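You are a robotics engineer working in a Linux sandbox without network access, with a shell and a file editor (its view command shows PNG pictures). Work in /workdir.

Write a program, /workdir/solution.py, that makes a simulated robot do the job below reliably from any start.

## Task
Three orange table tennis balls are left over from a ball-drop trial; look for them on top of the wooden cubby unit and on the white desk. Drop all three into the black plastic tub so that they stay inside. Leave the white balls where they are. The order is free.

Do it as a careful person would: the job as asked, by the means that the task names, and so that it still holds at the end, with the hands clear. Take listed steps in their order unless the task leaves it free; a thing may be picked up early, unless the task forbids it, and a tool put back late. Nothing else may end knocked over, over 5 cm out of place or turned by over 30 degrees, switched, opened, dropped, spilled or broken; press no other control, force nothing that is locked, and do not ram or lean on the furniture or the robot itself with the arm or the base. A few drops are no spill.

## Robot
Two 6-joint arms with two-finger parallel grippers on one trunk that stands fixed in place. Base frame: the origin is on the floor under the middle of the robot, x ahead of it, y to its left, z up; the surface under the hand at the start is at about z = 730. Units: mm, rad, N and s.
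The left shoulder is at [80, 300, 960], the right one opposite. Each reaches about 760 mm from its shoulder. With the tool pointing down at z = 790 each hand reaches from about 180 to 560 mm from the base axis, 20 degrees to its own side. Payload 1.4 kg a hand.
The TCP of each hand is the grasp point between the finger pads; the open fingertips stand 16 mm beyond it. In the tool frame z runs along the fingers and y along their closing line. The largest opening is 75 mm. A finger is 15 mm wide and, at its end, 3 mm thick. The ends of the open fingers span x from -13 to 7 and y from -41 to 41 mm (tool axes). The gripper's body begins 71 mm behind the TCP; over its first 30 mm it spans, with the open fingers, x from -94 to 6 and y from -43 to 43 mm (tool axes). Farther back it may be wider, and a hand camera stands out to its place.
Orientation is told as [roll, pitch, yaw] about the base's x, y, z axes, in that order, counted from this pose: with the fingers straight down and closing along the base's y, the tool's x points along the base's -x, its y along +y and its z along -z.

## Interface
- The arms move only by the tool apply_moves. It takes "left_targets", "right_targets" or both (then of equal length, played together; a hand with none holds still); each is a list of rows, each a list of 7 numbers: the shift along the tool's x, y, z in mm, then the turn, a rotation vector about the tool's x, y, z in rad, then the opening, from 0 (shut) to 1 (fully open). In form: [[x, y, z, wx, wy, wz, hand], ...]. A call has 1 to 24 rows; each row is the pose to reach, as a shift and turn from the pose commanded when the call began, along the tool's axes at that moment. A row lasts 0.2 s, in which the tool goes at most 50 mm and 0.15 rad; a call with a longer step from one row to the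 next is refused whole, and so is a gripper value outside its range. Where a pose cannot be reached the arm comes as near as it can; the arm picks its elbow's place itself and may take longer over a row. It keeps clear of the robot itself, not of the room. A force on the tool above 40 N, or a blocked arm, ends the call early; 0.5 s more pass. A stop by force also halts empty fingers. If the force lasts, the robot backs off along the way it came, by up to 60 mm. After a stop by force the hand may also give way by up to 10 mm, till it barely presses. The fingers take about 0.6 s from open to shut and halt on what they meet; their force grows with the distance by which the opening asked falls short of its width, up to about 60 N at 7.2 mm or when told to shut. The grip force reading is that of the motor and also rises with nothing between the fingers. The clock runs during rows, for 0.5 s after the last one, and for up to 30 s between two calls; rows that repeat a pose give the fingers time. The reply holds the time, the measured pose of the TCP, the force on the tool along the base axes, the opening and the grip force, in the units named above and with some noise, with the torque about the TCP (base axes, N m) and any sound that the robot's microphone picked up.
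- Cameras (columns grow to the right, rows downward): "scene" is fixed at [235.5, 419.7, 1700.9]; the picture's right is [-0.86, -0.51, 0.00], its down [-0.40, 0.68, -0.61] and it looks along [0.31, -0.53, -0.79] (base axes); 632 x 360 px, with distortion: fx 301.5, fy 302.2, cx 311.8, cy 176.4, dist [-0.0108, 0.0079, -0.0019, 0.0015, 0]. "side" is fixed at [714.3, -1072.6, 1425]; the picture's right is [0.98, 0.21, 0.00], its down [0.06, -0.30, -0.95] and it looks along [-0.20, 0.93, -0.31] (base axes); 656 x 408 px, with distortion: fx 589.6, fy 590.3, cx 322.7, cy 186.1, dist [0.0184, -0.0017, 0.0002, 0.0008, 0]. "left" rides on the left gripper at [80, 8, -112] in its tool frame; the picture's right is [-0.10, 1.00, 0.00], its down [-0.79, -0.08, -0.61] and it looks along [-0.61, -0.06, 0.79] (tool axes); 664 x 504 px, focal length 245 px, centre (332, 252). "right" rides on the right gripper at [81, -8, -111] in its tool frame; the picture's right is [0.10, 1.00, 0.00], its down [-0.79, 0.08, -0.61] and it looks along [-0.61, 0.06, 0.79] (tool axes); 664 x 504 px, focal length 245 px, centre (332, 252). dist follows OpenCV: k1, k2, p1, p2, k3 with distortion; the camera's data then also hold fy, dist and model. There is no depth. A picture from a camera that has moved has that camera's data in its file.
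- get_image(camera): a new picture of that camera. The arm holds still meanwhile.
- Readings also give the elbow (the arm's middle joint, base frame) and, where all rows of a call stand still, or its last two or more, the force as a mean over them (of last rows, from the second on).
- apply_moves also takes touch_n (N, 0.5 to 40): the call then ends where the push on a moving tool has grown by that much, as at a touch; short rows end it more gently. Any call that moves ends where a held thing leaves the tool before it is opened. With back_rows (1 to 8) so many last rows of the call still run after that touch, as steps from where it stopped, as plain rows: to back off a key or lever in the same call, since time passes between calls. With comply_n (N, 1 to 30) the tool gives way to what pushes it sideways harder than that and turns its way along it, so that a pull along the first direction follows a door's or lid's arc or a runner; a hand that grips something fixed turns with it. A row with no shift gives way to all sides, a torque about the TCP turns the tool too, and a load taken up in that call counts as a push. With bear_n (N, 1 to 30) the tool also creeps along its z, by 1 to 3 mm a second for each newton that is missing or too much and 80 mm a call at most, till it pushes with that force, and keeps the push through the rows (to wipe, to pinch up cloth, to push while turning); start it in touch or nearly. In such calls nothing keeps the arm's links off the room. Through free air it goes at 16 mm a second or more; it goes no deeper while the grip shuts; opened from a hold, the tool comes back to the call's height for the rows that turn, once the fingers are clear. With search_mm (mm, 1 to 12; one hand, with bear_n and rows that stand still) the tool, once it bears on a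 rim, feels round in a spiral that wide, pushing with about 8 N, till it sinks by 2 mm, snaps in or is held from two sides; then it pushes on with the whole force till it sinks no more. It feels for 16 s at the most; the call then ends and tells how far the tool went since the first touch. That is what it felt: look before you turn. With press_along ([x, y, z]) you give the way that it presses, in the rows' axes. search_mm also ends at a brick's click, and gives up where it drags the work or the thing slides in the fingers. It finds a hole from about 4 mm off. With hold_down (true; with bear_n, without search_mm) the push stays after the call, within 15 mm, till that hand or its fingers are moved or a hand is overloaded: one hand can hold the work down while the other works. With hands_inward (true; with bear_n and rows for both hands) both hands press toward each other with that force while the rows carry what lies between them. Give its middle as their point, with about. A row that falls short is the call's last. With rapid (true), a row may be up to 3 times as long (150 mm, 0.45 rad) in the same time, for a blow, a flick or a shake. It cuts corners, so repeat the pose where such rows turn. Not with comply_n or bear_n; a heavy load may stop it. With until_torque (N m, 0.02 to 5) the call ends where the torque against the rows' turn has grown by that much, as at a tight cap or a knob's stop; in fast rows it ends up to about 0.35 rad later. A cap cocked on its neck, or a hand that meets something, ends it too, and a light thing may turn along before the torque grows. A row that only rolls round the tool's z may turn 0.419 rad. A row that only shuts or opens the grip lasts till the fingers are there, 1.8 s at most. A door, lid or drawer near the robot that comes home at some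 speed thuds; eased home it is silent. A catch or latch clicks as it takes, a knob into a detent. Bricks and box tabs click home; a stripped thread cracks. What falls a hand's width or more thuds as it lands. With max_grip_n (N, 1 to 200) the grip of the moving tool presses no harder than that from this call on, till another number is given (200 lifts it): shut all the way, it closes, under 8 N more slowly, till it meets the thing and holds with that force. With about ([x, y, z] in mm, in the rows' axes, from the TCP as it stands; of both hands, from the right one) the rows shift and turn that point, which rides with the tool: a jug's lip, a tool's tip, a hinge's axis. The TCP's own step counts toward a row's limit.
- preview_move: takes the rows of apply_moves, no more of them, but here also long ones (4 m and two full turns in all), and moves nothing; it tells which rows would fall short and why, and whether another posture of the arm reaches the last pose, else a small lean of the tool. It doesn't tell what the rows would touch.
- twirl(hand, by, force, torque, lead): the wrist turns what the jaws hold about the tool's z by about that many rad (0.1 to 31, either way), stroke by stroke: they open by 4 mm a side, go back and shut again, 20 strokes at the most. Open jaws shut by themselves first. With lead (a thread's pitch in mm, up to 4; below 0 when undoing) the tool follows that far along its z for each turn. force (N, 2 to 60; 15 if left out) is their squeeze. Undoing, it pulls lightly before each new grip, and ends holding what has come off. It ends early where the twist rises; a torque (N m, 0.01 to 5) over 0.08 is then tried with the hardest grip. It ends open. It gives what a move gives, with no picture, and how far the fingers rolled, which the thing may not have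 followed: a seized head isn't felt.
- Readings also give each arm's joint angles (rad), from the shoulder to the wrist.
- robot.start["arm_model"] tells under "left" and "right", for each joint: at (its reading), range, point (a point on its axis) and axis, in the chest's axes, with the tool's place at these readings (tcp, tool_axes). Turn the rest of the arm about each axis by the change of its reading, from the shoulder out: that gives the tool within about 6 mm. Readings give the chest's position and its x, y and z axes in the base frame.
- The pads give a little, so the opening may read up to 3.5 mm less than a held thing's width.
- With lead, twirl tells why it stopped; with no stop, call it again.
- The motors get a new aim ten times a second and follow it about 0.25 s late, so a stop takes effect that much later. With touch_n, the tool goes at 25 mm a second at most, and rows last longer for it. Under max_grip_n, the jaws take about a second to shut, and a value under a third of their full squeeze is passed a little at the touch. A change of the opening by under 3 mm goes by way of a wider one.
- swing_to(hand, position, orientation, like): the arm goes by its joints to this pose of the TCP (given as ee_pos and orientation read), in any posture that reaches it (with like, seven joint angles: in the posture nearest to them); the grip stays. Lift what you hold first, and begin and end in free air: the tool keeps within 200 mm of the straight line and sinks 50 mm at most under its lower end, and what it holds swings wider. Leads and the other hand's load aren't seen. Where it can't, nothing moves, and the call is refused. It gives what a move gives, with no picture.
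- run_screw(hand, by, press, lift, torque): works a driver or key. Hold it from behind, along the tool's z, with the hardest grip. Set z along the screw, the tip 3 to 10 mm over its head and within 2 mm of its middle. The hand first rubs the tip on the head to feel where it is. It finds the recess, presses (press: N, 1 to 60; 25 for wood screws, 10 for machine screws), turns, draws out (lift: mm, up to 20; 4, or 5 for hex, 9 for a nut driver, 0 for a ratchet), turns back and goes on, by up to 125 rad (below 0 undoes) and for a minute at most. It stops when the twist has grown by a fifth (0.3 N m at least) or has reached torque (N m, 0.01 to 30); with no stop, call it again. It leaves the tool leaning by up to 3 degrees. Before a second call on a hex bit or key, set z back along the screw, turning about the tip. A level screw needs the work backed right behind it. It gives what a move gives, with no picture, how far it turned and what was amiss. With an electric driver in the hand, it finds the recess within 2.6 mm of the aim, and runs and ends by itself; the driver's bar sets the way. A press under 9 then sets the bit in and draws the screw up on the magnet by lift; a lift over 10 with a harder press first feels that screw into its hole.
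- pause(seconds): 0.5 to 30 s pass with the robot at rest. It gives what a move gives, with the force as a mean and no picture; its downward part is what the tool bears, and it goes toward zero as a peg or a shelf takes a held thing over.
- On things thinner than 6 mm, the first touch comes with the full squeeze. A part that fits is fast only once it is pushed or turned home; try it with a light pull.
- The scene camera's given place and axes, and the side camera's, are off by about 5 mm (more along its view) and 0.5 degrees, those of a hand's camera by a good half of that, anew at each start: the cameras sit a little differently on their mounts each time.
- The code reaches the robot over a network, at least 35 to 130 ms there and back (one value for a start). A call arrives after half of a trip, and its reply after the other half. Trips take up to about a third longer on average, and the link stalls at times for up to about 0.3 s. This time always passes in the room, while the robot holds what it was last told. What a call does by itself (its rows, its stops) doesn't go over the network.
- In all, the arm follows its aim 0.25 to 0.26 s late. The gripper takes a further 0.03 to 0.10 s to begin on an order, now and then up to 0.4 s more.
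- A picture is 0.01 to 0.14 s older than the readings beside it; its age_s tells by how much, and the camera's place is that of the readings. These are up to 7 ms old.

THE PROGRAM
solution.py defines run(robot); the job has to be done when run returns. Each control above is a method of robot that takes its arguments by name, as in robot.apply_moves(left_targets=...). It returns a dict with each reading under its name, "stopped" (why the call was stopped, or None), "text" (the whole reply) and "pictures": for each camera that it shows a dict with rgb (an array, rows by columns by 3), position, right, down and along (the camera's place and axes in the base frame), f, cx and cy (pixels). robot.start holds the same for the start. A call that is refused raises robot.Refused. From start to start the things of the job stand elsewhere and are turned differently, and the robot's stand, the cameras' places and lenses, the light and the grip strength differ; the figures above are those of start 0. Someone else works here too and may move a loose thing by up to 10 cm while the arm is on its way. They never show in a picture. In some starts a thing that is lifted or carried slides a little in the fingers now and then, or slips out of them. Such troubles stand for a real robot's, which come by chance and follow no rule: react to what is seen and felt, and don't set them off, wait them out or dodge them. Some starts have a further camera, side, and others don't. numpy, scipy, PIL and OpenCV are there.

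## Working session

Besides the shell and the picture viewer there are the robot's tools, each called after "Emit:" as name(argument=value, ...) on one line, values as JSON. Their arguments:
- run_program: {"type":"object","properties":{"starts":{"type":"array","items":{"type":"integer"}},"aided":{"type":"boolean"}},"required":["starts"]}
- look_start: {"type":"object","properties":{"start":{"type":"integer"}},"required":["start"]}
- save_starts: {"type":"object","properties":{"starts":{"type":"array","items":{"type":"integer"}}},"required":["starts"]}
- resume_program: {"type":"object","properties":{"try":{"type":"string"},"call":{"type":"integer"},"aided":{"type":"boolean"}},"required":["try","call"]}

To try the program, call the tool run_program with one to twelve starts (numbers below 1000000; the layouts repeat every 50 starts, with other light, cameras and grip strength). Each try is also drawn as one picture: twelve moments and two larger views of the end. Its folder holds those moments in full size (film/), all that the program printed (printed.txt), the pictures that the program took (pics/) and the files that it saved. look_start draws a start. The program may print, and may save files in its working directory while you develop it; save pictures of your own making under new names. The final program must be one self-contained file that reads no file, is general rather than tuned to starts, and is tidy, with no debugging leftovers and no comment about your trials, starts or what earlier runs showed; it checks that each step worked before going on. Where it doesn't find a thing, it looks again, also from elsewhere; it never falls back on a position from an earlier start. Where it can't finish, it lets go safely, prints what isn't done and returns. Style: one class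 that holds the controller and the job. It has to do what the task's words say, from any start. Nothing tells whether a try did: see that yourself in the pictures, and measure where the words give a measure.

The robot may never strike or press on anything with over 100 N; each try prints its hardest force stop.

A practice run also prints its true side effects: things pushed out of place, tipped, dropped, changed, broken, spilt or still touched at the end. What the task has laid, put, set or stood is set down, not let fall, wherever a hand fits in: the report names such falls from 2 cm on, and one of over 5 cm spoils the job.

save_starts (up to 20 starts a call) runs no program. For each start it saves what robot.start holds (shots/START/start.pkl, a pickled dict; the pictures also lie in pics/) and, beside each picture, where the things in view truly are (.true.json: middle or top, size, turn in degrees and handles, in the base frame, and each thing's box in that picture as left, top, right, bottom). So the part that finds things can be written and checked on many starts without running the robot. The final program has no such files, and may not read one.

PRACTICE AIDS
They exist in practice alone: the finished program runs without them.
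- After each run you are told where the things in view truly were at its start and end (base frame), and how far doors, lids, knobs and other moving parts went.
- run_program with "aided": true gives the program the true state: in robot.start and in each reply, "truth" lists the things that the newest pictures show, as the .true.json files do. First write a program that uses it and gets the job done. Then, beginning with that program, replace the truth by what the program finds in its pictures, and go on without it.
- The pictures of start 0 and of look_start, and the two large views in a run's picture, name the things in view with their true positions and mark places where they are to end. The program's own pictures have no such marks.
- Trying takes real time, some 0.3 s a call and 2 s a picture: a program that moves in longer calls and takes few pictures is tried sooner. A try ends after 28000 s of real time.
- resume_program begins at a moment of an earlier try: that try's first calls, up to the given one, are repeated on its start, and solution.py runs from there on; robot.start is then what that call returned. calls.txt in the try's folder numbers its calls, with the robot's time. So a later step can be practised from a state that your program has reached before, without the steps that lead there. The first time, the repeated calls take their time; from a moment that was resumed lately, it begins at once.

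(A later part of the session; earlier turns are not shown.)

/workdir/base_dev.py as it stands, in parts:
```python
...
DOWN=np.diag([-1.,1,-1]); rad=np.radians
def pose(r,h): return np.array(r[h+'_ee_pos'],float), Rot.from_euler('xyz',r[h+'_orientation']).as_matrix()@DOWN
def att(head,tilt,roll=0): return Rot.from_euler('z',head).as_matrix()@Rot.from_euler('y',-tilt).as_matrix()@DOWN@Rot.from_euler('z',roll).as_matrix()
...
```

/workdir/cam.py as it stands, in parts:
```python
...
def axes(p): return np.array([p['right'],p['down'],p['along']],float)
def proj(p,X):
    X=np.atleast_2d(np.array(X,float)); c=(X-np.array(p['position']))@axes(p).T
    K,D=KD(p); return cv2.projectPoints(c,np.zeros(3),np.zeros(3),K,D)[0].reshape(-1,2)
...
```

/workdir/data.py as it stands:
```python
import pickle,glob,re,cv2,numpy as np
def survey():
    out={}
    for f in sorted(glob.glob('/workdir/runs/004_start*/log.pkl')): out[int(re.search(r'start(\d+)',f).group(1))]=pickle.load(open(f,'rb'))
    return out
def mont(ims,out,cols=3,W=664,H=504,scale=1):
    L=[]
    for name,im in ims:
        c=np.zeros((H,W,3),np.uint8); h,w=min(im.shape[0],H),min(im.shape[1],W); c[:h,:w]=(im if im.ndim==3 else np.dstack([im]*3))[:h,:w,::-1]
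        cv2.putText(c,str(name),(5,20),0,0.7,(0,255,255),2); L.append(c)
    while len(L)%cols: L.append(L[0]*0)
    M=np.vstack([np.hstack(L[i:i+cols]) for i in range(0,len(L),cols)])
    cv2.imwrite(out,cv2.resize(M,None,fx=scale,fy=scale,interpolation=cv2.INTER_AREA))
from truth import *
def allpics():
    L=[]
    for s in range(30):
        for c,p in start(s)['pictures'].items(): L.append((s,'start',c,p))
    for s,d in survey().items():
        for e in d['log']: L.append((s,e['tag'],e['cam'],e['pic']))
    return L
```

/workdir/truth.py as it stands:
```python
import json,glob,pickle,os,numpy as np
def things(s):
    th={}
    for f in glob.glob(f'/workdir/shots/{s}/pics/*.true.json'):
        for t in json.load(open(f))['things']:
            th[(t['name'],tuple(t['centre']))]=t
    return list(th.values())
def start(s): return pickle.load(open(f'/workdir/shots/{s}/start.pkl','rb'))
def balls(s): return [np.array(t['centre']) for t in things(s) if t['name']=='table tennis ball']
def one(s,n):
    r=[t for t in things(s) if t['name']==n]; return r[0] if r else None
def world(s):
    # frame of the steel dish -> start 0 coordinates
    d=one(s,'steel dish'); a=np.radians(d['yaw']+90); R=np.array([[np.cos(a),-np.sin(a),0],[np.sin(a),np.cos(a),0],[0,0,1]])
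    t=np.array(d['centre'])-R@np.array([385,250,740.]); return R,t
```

View /workdir/tmp/a.png

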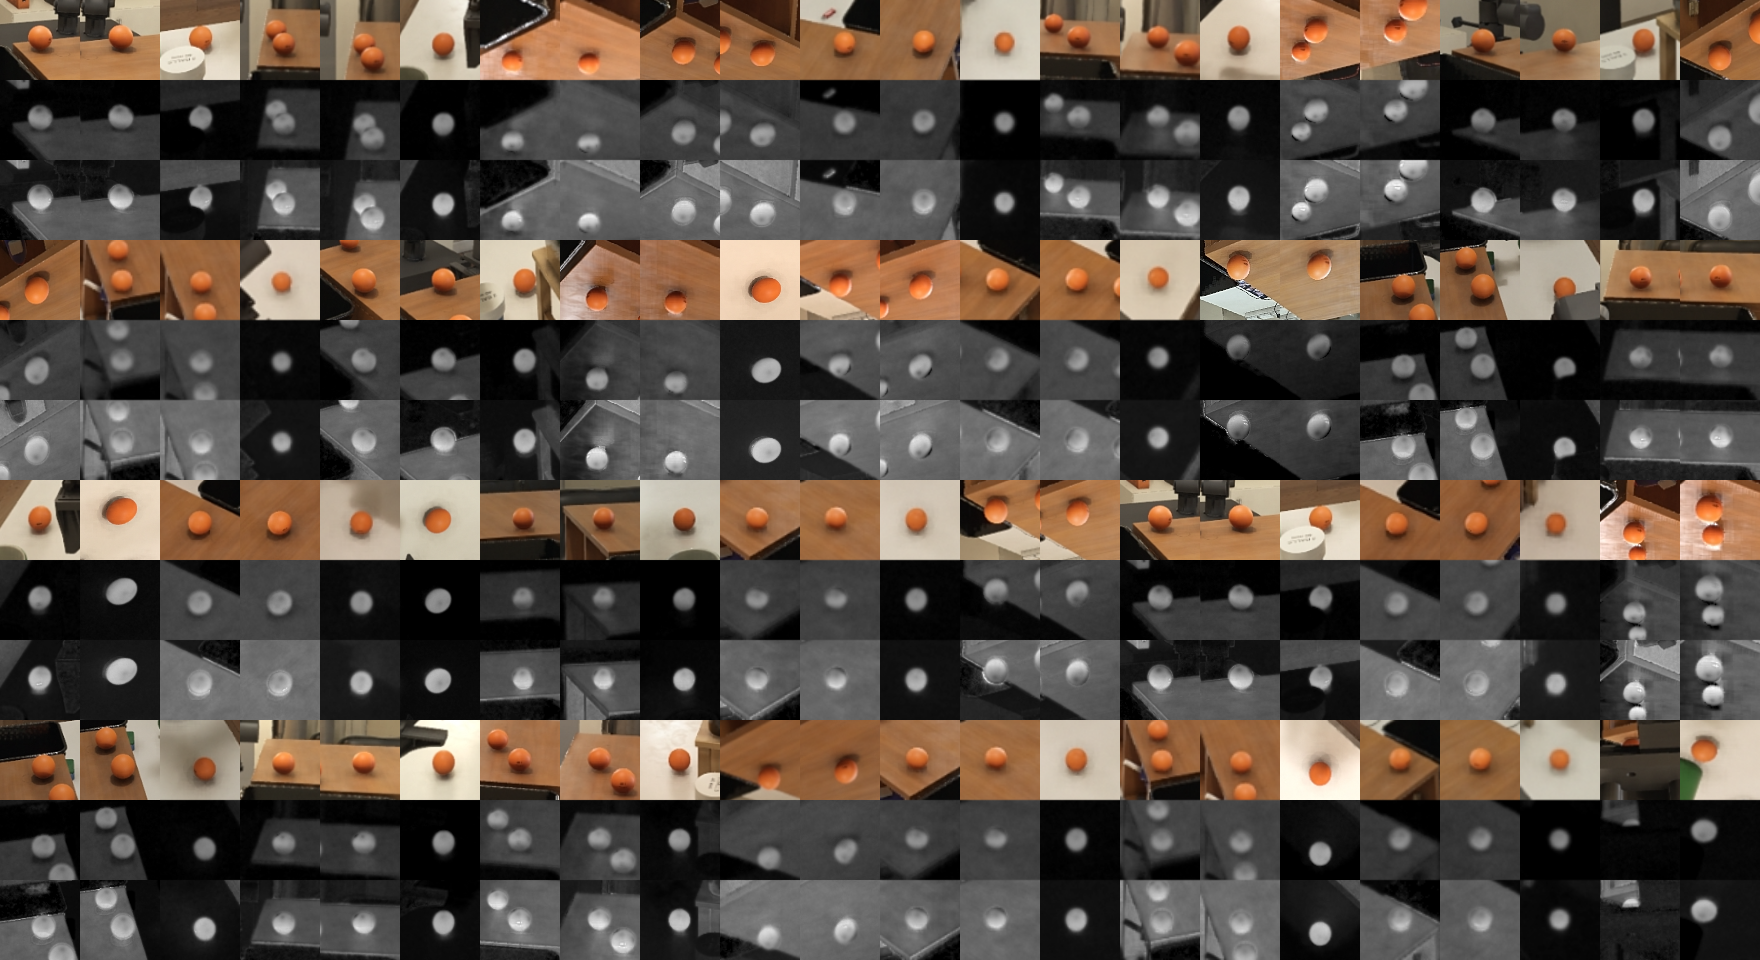

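```bash
cd /workdir; cat > per.py <<'E'
import numpy as np, cv2
from types import SimpleNamespace
from scipy.spatial.transform import Rotation
BALL_R=20.
def unit(v): return v/np.linalg.norm(v,axis=-1,keepdims=True)
def make_view(name,p):
    rgb=np.asarray(p['rgb'])
    u,_,vt=np.linalg.svd(np.array([p['right'],p['down'],p['along']],float))
    return SimpleNamespace(name=name,rgb=rgb,lab=cv2.cvtColor(rgb.astype(np.float32)/255,cv2.COLOR_RGB2Lab),origin=np.array(p['position'],float),axes=u@vt,
        focal=np.array([p['f'],p.get('fy',p['f'])]),centre=np.array([p['cx'],p['cy']])-OFF,dist=np.array(p.get('dist',np.zeros(5)),float))
OFF=0.5
def distort(v,xy):
    k1,k2,p1,p2,k3=v.dist; x,y=xy[...,0],xy[...,1]; rr=np.minimum(x*x+y*y,4); g=1+rr*(k1+rr*(k2+rr*k3))
    return np.stack([x*g+2*p1*x*y+p2*(rr+2*x*x),y*g+2*p2*x*y+p1*(rr+2*y*y)],-1)
def project(v,P):
    c=(P-v.origin)@v.axes.T; px=distort(v,c[...,:2]/np.maximum(c[...,2:],1e-6))*v.focal+v.centre
    return np.clip(px,-1e4,1e4)
def rays(v,px):
    t=(np.asarray(px,float)-v.centre)/v.focal; xy=t
    for _ in range(4): xy=xy+t-distort(v,xy)
    return unit(np.concatenate([xy,np.ones_like(xy[...,:1])],-1)@v.axes)
def sample(img,px):
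    from scipy.ndimage import map_coordinates
    c=[px[...,1],px[...,0]]
    if img.ndim==2: return map_coordinates(img,c,order=1,cval=np.nan)
    return np.stack([map_coordinates(img[...,k],c,order=1,cval=np.nan) for k in range(img.shape[2])],-1)
def fit_outline(v,axis,ang):
    turn=np.linspace(0,2*np.pi,72,endpoint=False); c,s=np.cos(turn),np.sin(turn); A=np.c_[c,s,np.ones(72)]
    for span in (.45,.25):
        e1=unit(np.cross(axis,v.axes[1])); e2=np.cross(axis,e1); px=1/v.focal[0]
        step=max(.35*px,ang/80); n=int(max(span*ang,2.5*px)/step)+3
        off=np.arange(-n,n+1)*step; rad=np.tan(ang)+off
        D=axis+rad[None,:,None]*(c[:,None,None]*e1+s[:,None,None]*e2)
        lab=sample(v.lab,project(v,v.origin+D))
        g=np.nan_to_num(lab[:,4:]-lab[:,:-4]); off=off[2:-2]
        e=np.sqrt((.6*g[...,0])**2+np.minimum(g[...,1],0)**2*2+(.5*g[...,2])**2)
        e=e/(e.max(1,keepdims=True)+3)
        m=len(off)//2; k=np.linspace(-m,m,15)
        G=np.stack(np.meshgrid(k*.7,k*.7,k*.7),-1).reshape(-1,3)
        idx=np.rint(G@A.T+m).astype(int); sc=np.pad(e,((0,0),(2*m,2*m)))[np.arange(72),idx+2*m].sum(1)
        x=G[sc.argmax()]*step
        for wid in (max(1.2*px,.05*ang),max(.8*px,.03*ang),max(.8*px,.03*ang)):
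            w=e**3*np.exp(-.5*((off-(A@x)[:,None])/wid)**2); W=w.sum(1)+1e-9; r=(w*off).sum(1)/W
            W=np.sqrt(np.minimum(W/ (np.median(W)+1e-9),1))[:,None]
            x=np.linalg.lstsq(A*W,r*W[:,0],rcond=None)[0]
        axis=unit(axis+x[0]*e1+x[1]*e2); ang=np.arctan(max(np.tan(ang)+x[2],px))
    e1=unit(np.cross(axis,v.axes[1])); e2=np.cross(axis,e1)
    D=axis+np.tan(ang)*np.array([.3,.55,.75,1.3,1.45])[None,:,None]*(c[:,None,None]*e1+s[:,None,None]*e2)
    lab=sample(v.lab,project(v,v.origin+D))
    inner=lab[:,:3]; ok=~np.isnan(lab).any((1,2))
    if ok.sum()<30: return axis,ang,0,np.zeros(3),0
    col=np.median(inner[ok],(0,1)); con=lab[ok,1:3,1].mean(1)-lab[ok,3:,1].mean(1)
    return axis,ang,np.mean(con>.12*col[1]),col,np.mean(inner[ok,:,1]>.65*col[1])
def spot(v):
    red=cv2.GaussianBlur(v.lab[...,1],(0,0),1.0); red=np.where(v.lab[...,2]>.6*red,red,0); out=[]; tried=[]
    for level in range(20,62,3):
        for cnt in cv2.findContours((red>level).astype(np.uint8),cv2.RETR_EXTERNAL,cv2.CHAIN_APPROX_NONE)[0]:
            area=cv2.contourArea(cnt)
            if area<16 or area>20000: continue
            hull=cv2.convexHull(cnt); (cx,cy),r=cv2.minEnclosingCircle(cnt)
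            if area<.42*np.pi*r*r: continue
            d=rays(v,cnt[:,0]); axis=unit(d.mean(0)); ang=np.percentile(np.arccos(np.clip(d@axis,-1,1)),70)+.5/v.focal[0]
            if any(axis@a>np.cos(b) for a,b,*_ in out) or any(axis@a>np.cos(.3*b) and abs(ang/b-1)<.2 for a,b in tried): continue
            tried.append((axis,ang))
            f=fit_outline(v,axis,ang)
            if f[2]>.6 and f[3][1]>27 and f[4]>.75 and .75<f[3][2]/f[3][1]<1.9 and not any(f[0]@a>np.cos(b) for a,b,*_ in out): out.append(f)
    return out
def edges(v):
    gray=cv2.cvtColor(v.rgb,cv2.COLOR_RGB2GRAY)
    seg=cv2.createLineSegmentDetector().detect(gray)[0].reshape(-1,2,2)
    L=np.linalg.norm(seg[:,0]-seg[:,1],axis=1); keep=L>15
    if v.name in('left','right'):
        m=seg.mean(1); keep&=~((m[:,1]>205)&(np.abs(m[:,0]-332)<np.minimum(80+1.3*(m[:,1]-205),215)))
    d=rays(v,seg[keep]); return unit(np.cross(d[:,0],d[:,1])),unit(d.sum(1)),L[keep]
def misfit(n,m,axes):
    r=(n@axes.T)/np.sqrt(np.maximum(1-(m@axes.T)**2,.02)); k=np.abs(r).argmin(1)
    return r[np.arange(len(r)),k],k
def room_yaw(views):
    E=[edges(v) for v in views]; n,m,L=[np.concatenate(x) for x in zip(*E)]
    ys=np.radians(np.arange(-45,45,.25)); sc=[(L*np.exp(-.5*(misfit(n,m,Rotation.from_euler('z',y).as_matrix().T)[0]/.015)**2)).sum() for y in ys]
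    return ys[np.argmax(sc)]
def level(v,room):
    n,m,L=edges(v); axes0=Rotation.from_euler('z',room).as_matrix().T
    k=np.radians(np.arange(-7.5,7.6,1.5)); G=np.stack(np.meshgrid(k,k,k),-1).reshape(-1,3)
    sc=[(L*np.exp(-.5*(misfit(n,m,axes0@M)[0]/.022)**2)).sum() for M in Rotation.from_rotvec(G).as_matrix()]
    M=Rotation.from_rotvec(G[np.argmax(sc*np.exp(-(G**2).sum(1)/.2))]).as_matrix()
    for wid in (.02,.015,.01,.008,.006,.005,.005):
        ax=axes0@M; r,k=misfit(n,m,ax); d=ax[k]; sg=wid+.3/L
        J=np.cross(n,d)/np.sqrt(np.maximum(1-(m*d).sum(1)**2,.02))[:,None]
        w=np.exp(-.5*(r/(1.5*sg))**2)/sg**2; H=J.T@(J*w[:,None])+np.eye(3)/.05**2
        M=M@Rotation.from_rotvec(-np.linalg.solve(H,J.T@(w*r))).as_matrix()
    return M,np.degrees(np.sqrt(np.diag(np.linalg.inv(H))))
E
cat > t1.py <<'E'
from data import *; from per import *; import time
st={}; t0=time.time(); fp=[]; miss=[]
for s,tag,c,p in allpics():
    v=make_view(c,p); F=spot(v); B=balls(s); used=set()
    for f in F:
        rng=BALL_R/np.sin(f[1]); e=[np.degrees(np.arccos(unit(b-v.origin)@f[0])) for b in B]; k=int(np.argmin([x+10*abs(np.log(rng/np.linalg.norm(b-v.origin))) for x,b in zip(e,B)]))
        if e[k]<(7 if c in('left','right') else 2.): st.setdefault((c if c in('scene','side') else 'hand',B[k][2]),[]).append((rng/np.linalg.norm(B[k]-v.origin),e[k],f[2],f[3][1],f[3][2]/f[3][1],f[4])); used.add(k)
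        else: fp.append((s,tag,c,(v.origin+rng*f[0]).round(),np.round(f[2],2),f[3].round()))
    if tag=='start':
        for t in json.load(open(f'shots/{s}/pics/000_{c}.true.json'))['things']:
            if t['name']=='table tennis ball' and 'box' in t and not any(np.allclose(B[k],t['centre']) for k in used): miss.append((s,c,t['box']))
print(time.time()-t0)
for k,x in st.items(): print(k,len(x)); print(np.percentile(x,[0,5,50,95,100],axis=0).round(2).T.tolist())
print(len(fp)); [print(x) for x in fp[:14]]; print(miss)
E
python3 t1.py
cat > t2.py <<'E'
from data import *; from per import *
for s,d in survey().items():
    V=[(e['tag'],make_view(e['cam'],e['pic'])) for e in d['log']]
    R,t=world(s); ry=np.arctan2(R[1,0],R[0,0]); est=room_yaw([v for _,v in V if v.name=='scene'][:1]); o=''
    for tag,v in V:
        if v.name=='side' or (v.name=='scene' and tag=='low'): continue
        M,sd=level(v,ry); E=[]
        for f in spot(v):
            b=min(balls(s),key=lambda b:-unit(b-v.origin)@(M@f[0])); L=np.linalg.norm(b-v.origin)
            if unit(b-v.origin)@(M@f[0])>.99: E.append(b-v.origin-L*(M@f[0]))
        o+=f" |{tag[0]}{v.name[0]} {np.degrees(Rotation.from_matrix(M).as_rotvec()).round(1)} {np.mean(E,0).round() if E else ''}"
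    print(s,round(np.degrees(est-ry),2),o.replace('. ',' ').replace('  ',' '))
E
python3 t2.py
```

```text
10.872464418411255
('scene', np.float64(750.0)) 47
[[1.02, 1.02, 1.04, 1.06, 1.07], [0.13, 0.19, 0.43, 0.79, 0.83], [1.0, 1.0, 1.0, 1.0, 1.0], [30.12, 30.41, 33.39, 37.77, 38.96], [1.24, 1.29, 1.4, 1.58, 1.6], [0.95, 1.0, 1.0, 1.0, 1.0]]
('scene', np.float64(1046.0)) 103
[[0.96, 0.99, 1.01, 1.04, 1.05], [0.08, 0.11, 0.47, 0.86, 0.98], [0.88, 1.0, 1.0, 1.0, 1.0], [27.06, 28.3, 33.11, 36.71, 37.32], [1.36, 1.37, 1.46, 1.65, 1.69], [0.95, 0.97, 1.0, 1.0, 1.0]]
('hand', np.float64(750.0)) 63
[[1.0, 1.01, 1.03, 1.08, 1.19], [0.32, 0.69, 1.9, 3.73, 4.87], [1.0, 1.0, 1.0, 1.0, 1.0], [28.5, 30.55, 35.75, 42.06, 42.97], [1.19, 1.21, 1.33, 1.55, 1.61], [0.97, 1.0, 1.0, 1.0, 1.0]]
('side', np.float64(750.0)) 53
[[1.03, 1.03, 1.04, 1.07, 1.8], [0.07, 0.1, 0.3, 0.52, 0.58], [0.85, 0.92, 1.0, 1.0, 1.0], [29.87, 30.55, 34.54, 39.32, 39.76], [1.15, 1.2, 1.31, 1.44, 1.5], [0.82, 0.9, 1.0, 1.0, 1.0]]
('side', np.float64(1046.0)) 99
[[0.65, 0.82, 1.03, 1.05, 1.07], [0.04, 0.06, 0.3, 1.21, 1.38], [0.85, 0.93, 1.0, 1.0, 1.0], [27.31, 29.52, 33.16, 36.95, 39.49], [1.15, 1.21, 1.31, 1.4, 1.46], [0.76, 0.92, 1.0, 1.0, 1.0]]
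('hand', np.float64(1046.0)) 48
[[0.97, 1.0, 1.04, 1.13, 2.01], [0.33, 0.54, 2.55, 4.52, 4.85], [0.93, 0.95, 1.0, 1.0, 1.0], [27.84, 29.65, 35.68, 40.42, 41.59], [1.01, 1.22, 1.34, 1.47, 1.53], [0.88, 0.93, 1.0, 1.0, 1.0]]
62
(0, 'start', 'left', array([1187., 1215.,  330.]), np.float64(1.0), array([30., 40., 30.], dtype=float32))
(2, 'start', 'left', array([1142., 1185.,  280.]), np.float64(1.0), array([30., 40., 31.], dtype=float32))
(2, 'start', 'side', array([  39.,  155., 1115.]), np.float64(0.75), array([56., 27., 42.], dtype=float32))
(3, 'start', 'left', array([1118., 1308.,  331.]), np.float64(1.0), array([23., 34., 27.], dtype=float32))
(4, 'start', 'left', array([1124., 1311.,  331.]), np.float64(1.0), array([26., 37., 29.], dtype=float32))
(4, 'start', 'side', array([ -59., -223., 1215.]), np.float64(0.69), array([48., 30., 38.], dtype=float32))
(5, 'start', 'left', array([1103., 1289.,  280.]), np.float64(1.0), array([30., 36., 28.], dtype=float32))
(5, 'start', 'side', array([-1915.,   623.,  -605.]), np.float64(1.0), array([43., 28., 35.], dtype=float32))
(5, 'start', 'side', array([  -2.,  159., 1111.]), np.float64(0.82), array([53., 28., 38.], dtype=float32))
(6, 'start', 'right', array([1319., 1572.,  189.]), np.float64(1.0), array([36., 40., 31.], dtype=float32))
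(6, 'start', 'side', array([ 190.,  128., 1173.]), np.float64(0.9), array([50., 28., 39.], dtype=float32))
(7, 'start', 'side', array([ -38., -221., 1204.]), np.float64(0.69), array([57., 30., 42.], dtype=float32))
(8, 'start', 'left', array([1111., 1330.,  278.]), np.float64(1.0), array([31., 40., 30.], dtype=float32))
(9, 'start', 'right', array([1297., 1506.,  138.]), np.float64(1.0), array([31., 35., 26.], dtype=float32))
[(9, 'left', [0, 221, 7, 243]), (9, 'side', [340, 168, 358, 185]), (10, 'side', [358, 158, 375, 175]), (11, 'side', [417, 211, 442, 234]), (14, 'side', [390, 151, 406, 165]), (16, 'left', [0, 163, 53, 202]), (22, 'left', [0, 264, 6, 282]), (24, 'right', [657, 85, 664, 112]), (25, 'left', [0, 262, 12, 286]), (25, 'side', [406, 170, 423, 184]), (26, 'right', [382, 246, 391, 273])]
0 0.0  |ll [0 0.5 2.2] [-4 -1 -3.] |lr [-2.3 3.5 -0.4] [ 8 -3 4.] |hl [-1  1.3 1.4] [-3 -3 -4.] |hr [-2  3.9 -0.2] [ 2 -4 -2.] |hs [-0.1 0.4 -0.2] [ 1 -6 4.]
1 0.25  |ll [ 0.1 -3  2.8] [-12 -8  1.] |lr [ 1.2 -0.4 -2.4] [-8 3 -3.] |hl [-1.4 -1.8 3 ] [ -6 -13 -1.] |hr [ 2  0.1 -1 ] [-6 5 -5.] |hs [-0.2 0.2 -0.1] [-2 5 7.]
17 0.0  |ll [ 0.9 -0.3 0.1] |lr [0.3 2.3 0.6] [ 1 -6 -1.] |hl [ 0.7 0.2 -0.1] [-1 -4 2.] |hr [-0.6 2  1.3] [ 0 -4 -5.] |hs [0.3 0.2 0.1] [-1 -4 2.]
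2 -0.25  |ll [ 0.3 -2.2 2.5] [-9 -4 2.] |lr [1.5 1.5 3.3] [ 1 -10  0.] |hl [-1.1 -1.2 2.5] [ -6 -10 -0.] |hr [-1.5 0.1 4.1] [ 0 -4 -5.] |hs [0.3 0 0.1] [ 2 3 -4.]
20 0.0  |ll [1.3 1.3 0.5] [3 1 1.] |lr [ 0.9 -1.5 -0.3] [-6 1 -4.] |hl [0.9 1.8 0.2] [-0 3 -2.] |hr [ 0.9 -1.5 0.1] [-5 4 -3.] |hs [-0.1 -0.2 0.1] [ 0 2 -1.]
25 0.25  |ll [ 1.8 2.1 -4 ] [11 4 1.] |lr [-1.4 2.5 0.6] [ 2 -4 0.] |hl [ 3.9 1.2 -3.3] [ 3 6 -2.] |hr [-2  2.4 0.8] [-1 -2 -6.] |hs [-0.1 -0.3 -0 ] [-3 -2 -1.]
28 -89.5  |ll [0.7 3.9 2.1] [0 1 2.] |lr [-1.3 -2.7 1.1] [-1 -3 -2.] |hl [-0.1 4.4 0.5] [-1 1 -3.] |hr [-1.4 -2.2 -0 ] [-1 -0 -3.] |hs [ 0 -0.2 -0.5] [-1 -3 -3.]
3 0.0  |ll [ 1.5 -0.4 0.8] [-2 -3 1.] |lr [-1.1 2.6 1.7] [ 3 -7 -0.] |hl [0.7 0.3 0.9] [-1 -3 -1.] |hr [-2  2.2 2.1] [ 3 -6 -6.] |hs [-0 -0.5 0.1] [-2 -7 4.]
4 0.25  |ll [ 2  1.5 -0 ] [ 5 3 -0.] |lr [ 2.1 -0.2 -1.5] [-3 1 -2.] |hl [ 1.7 1.8 -0 ] [-0 4 -3.] |hr [ 2.2 -0.1 0.1] [-1 2 1.] |hs [-0.5 -0.2 -0 ] [ 1 0 -1.]
5 0.0  |ll [-0.4 -2.9 0.3] [-7 -1 -2.] |lr [-1.8 2.5 1.9] [ 6 -5 1.] |hl [-0.4 -2.6 0.5] |hr [-2.9 2.3 1.6] [ 1 -3 -2.] |hs [-0.3 -0.3 0.1] [-2 -1 -1.]
8 0.0  |ll [ 1.8 -1.1 1.5] [-4 -4 -0.] |lr [0.1 2.8 0.1] [ 3 -4 -2.] |hl [0.3 0.1 2 ] [-2 -3 -2.] |hr [-0.2 2.6 1.4] [ 1 -5 -8.] |hs [ 0.4 0.1 -0 ] [-1 -4 -4.]
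9 0.25  |ll [ 4.4 1.1 -5.4] [12 4 0.] |lr [-2.7 -0.5 1.3] [ 2 -3 -1.] |hl [ 6.7 0.6 -3.4] [3 7 1.] |hr [-3.1 -0.1 0.2] [-1 -1 -3.] |hs [-0.9 0.1 0.3] [ 1 1 -2.]
```

```bash
cd /workdir; cat > t3.py <<'E'
from data import *; from per import *
DOWN=np.diag([-1.,1,-1]); res=[]; tiles=[]; store={}
for s,d in survey().items():
    R,t=world(s); ry=np.arctan2(R[1,0],R[0,0]); o=''; V={}
    for e in d['log']:
        v=make_view(e['cam'],e['pic']); V[e['tag'],e['cam']]=v
        if v.name in('left','right'):
            M,sd=level(v,ry); p=np.array(e['read'][v.name+'_ee_pos']); Q=Rotation.from_euler('xyz',e['read'][v.name+'_orientation']).as_matrix()@DOWN
            v.origin=p+M@(v.origin-p); v.axes=v.axes@M.T; E=[]
            for f in spot(v):
                b=min(balls(s),key=lambda b:-unit(b-v.origin)@(f[0])); L=np.linalg.norm(b-v.origin)
                if unit(b-v.origin)@f[0]>.99: E.append(b-v.origin-L*f[0])
            res+=E; o+=f" |{e['tag'][0]}{v.name[0]} {np.degrees(Q.T@Rotation.from_matrix(M).as_rotvec()).round(1)}"
    print(s,o.replace('  ',' ')); store[s]=V
    if s in(1,3,28):
        xs=np.arange(950,350,-2.);ys=np.arange(420,-300,-2.);X,Y=np.meshgrid(xs,ys,indexing='ij');P=np.stack([X,Y,0*X+1026],-1)@R.T+t
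        I=[sample(V['high',c].rgb.astype(float),project(V['high',c],P)) for c in('scene','side','left','right')]
        tiles.append(np.nan_to_num(np.hstack(I+[np.nanmean(I,0)])))
pickle.dump(store,open('tmp/views.pkl','wb'))
print(np.mean(res,0),np.std(res,0),np.abs(res).max(0))
cv2.imwrite('tmp/a.png',np.vstack(tiles)[:,:,::-1].astype(np.uint8))
E
python3 t3.py 2>&1 | grep -v -i warn
```

```text
0  |ll [-0.3 0.5 -2.2] |lr [0.4 4.2 0.3] |hl [-0.1 0.8 -2. ] |hr [ 0.2 4.3 -0. ]
1  |ll [-2.3 -2.5 -2.3] |lr [-0.2 -0.9 2.5] |hl [-2. -2.3 -2.3] |hr [-0.4 -0.8 2.1]
17  |ll [-0.9 0.2 0.1] |lr [-1.5 1.8 -0.2] |hl [-0.3 0.5 0.5] |hr [-1.2 2. -0.7]
2  |ll [-2. -1.8 -2. ] |lr [-2.8 0.6 -2.7] |hl [-1.5 -1.6 -2. ] |hr [-2.3 0.8 -3.7]
20  |ll [-0.6 1.8 -0.3] |lr [ 0.1 -1.8 0.3] |hl [-0.2 2. -0.1] |hr [-0.2 -1.7 0. ]
25  |ll [0.5 2.8 4. ] |lr [-0.2 2.9 -0.6] |hl [0.6 2.7 4.5] |hr [-0.1 3. -1.2]
28  |ll [ 0.8 3.7 -2.4] |lr [ 2.1 -1.6 -1.7] |hl [ 0.9 4. -1.8] |hr [ 1.4 -1.4 -1.7]
3  |ll [-1.7 0.4 -0.4] |lr [-0.8 2.8 -1.6] |hl [-1.1 0.6 -0.2] |hr [-1.  2.8 -2.1]
4  |ll [-1.  2.3 0.3] |lr [-1.2 -1.2 1.9] |hl [-0.4 2.3 0.6] |hr [-1.3 -1.  1.4]
5  |ll [-1.2 -2.7 0. ] |lr [-0.2 3.1 -1.9] |hl [-0.8 -2.5 0.2] |hr [-0.1 3.3 -2.3]
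8  |ll [-2.4 -0.1 -0.9] |lr [-1.5 2.4 0.3] |hl [-1.7 0.2 -1.1] |hr [-1.7 2.4 -0.3]
9  |ll [-1.8 3.2 6. ] |lr [ 2.1 0.9 -1.9] |hl [-1.2 3.4 6.6] |hr [ 1.7 1.3 -2.2]
[-1.99325616 -0.48748273 -4.04171068] [2.01196135 3.94083093 4.72182507] [ 5.91971007  7.99309974 12.87548872]
```

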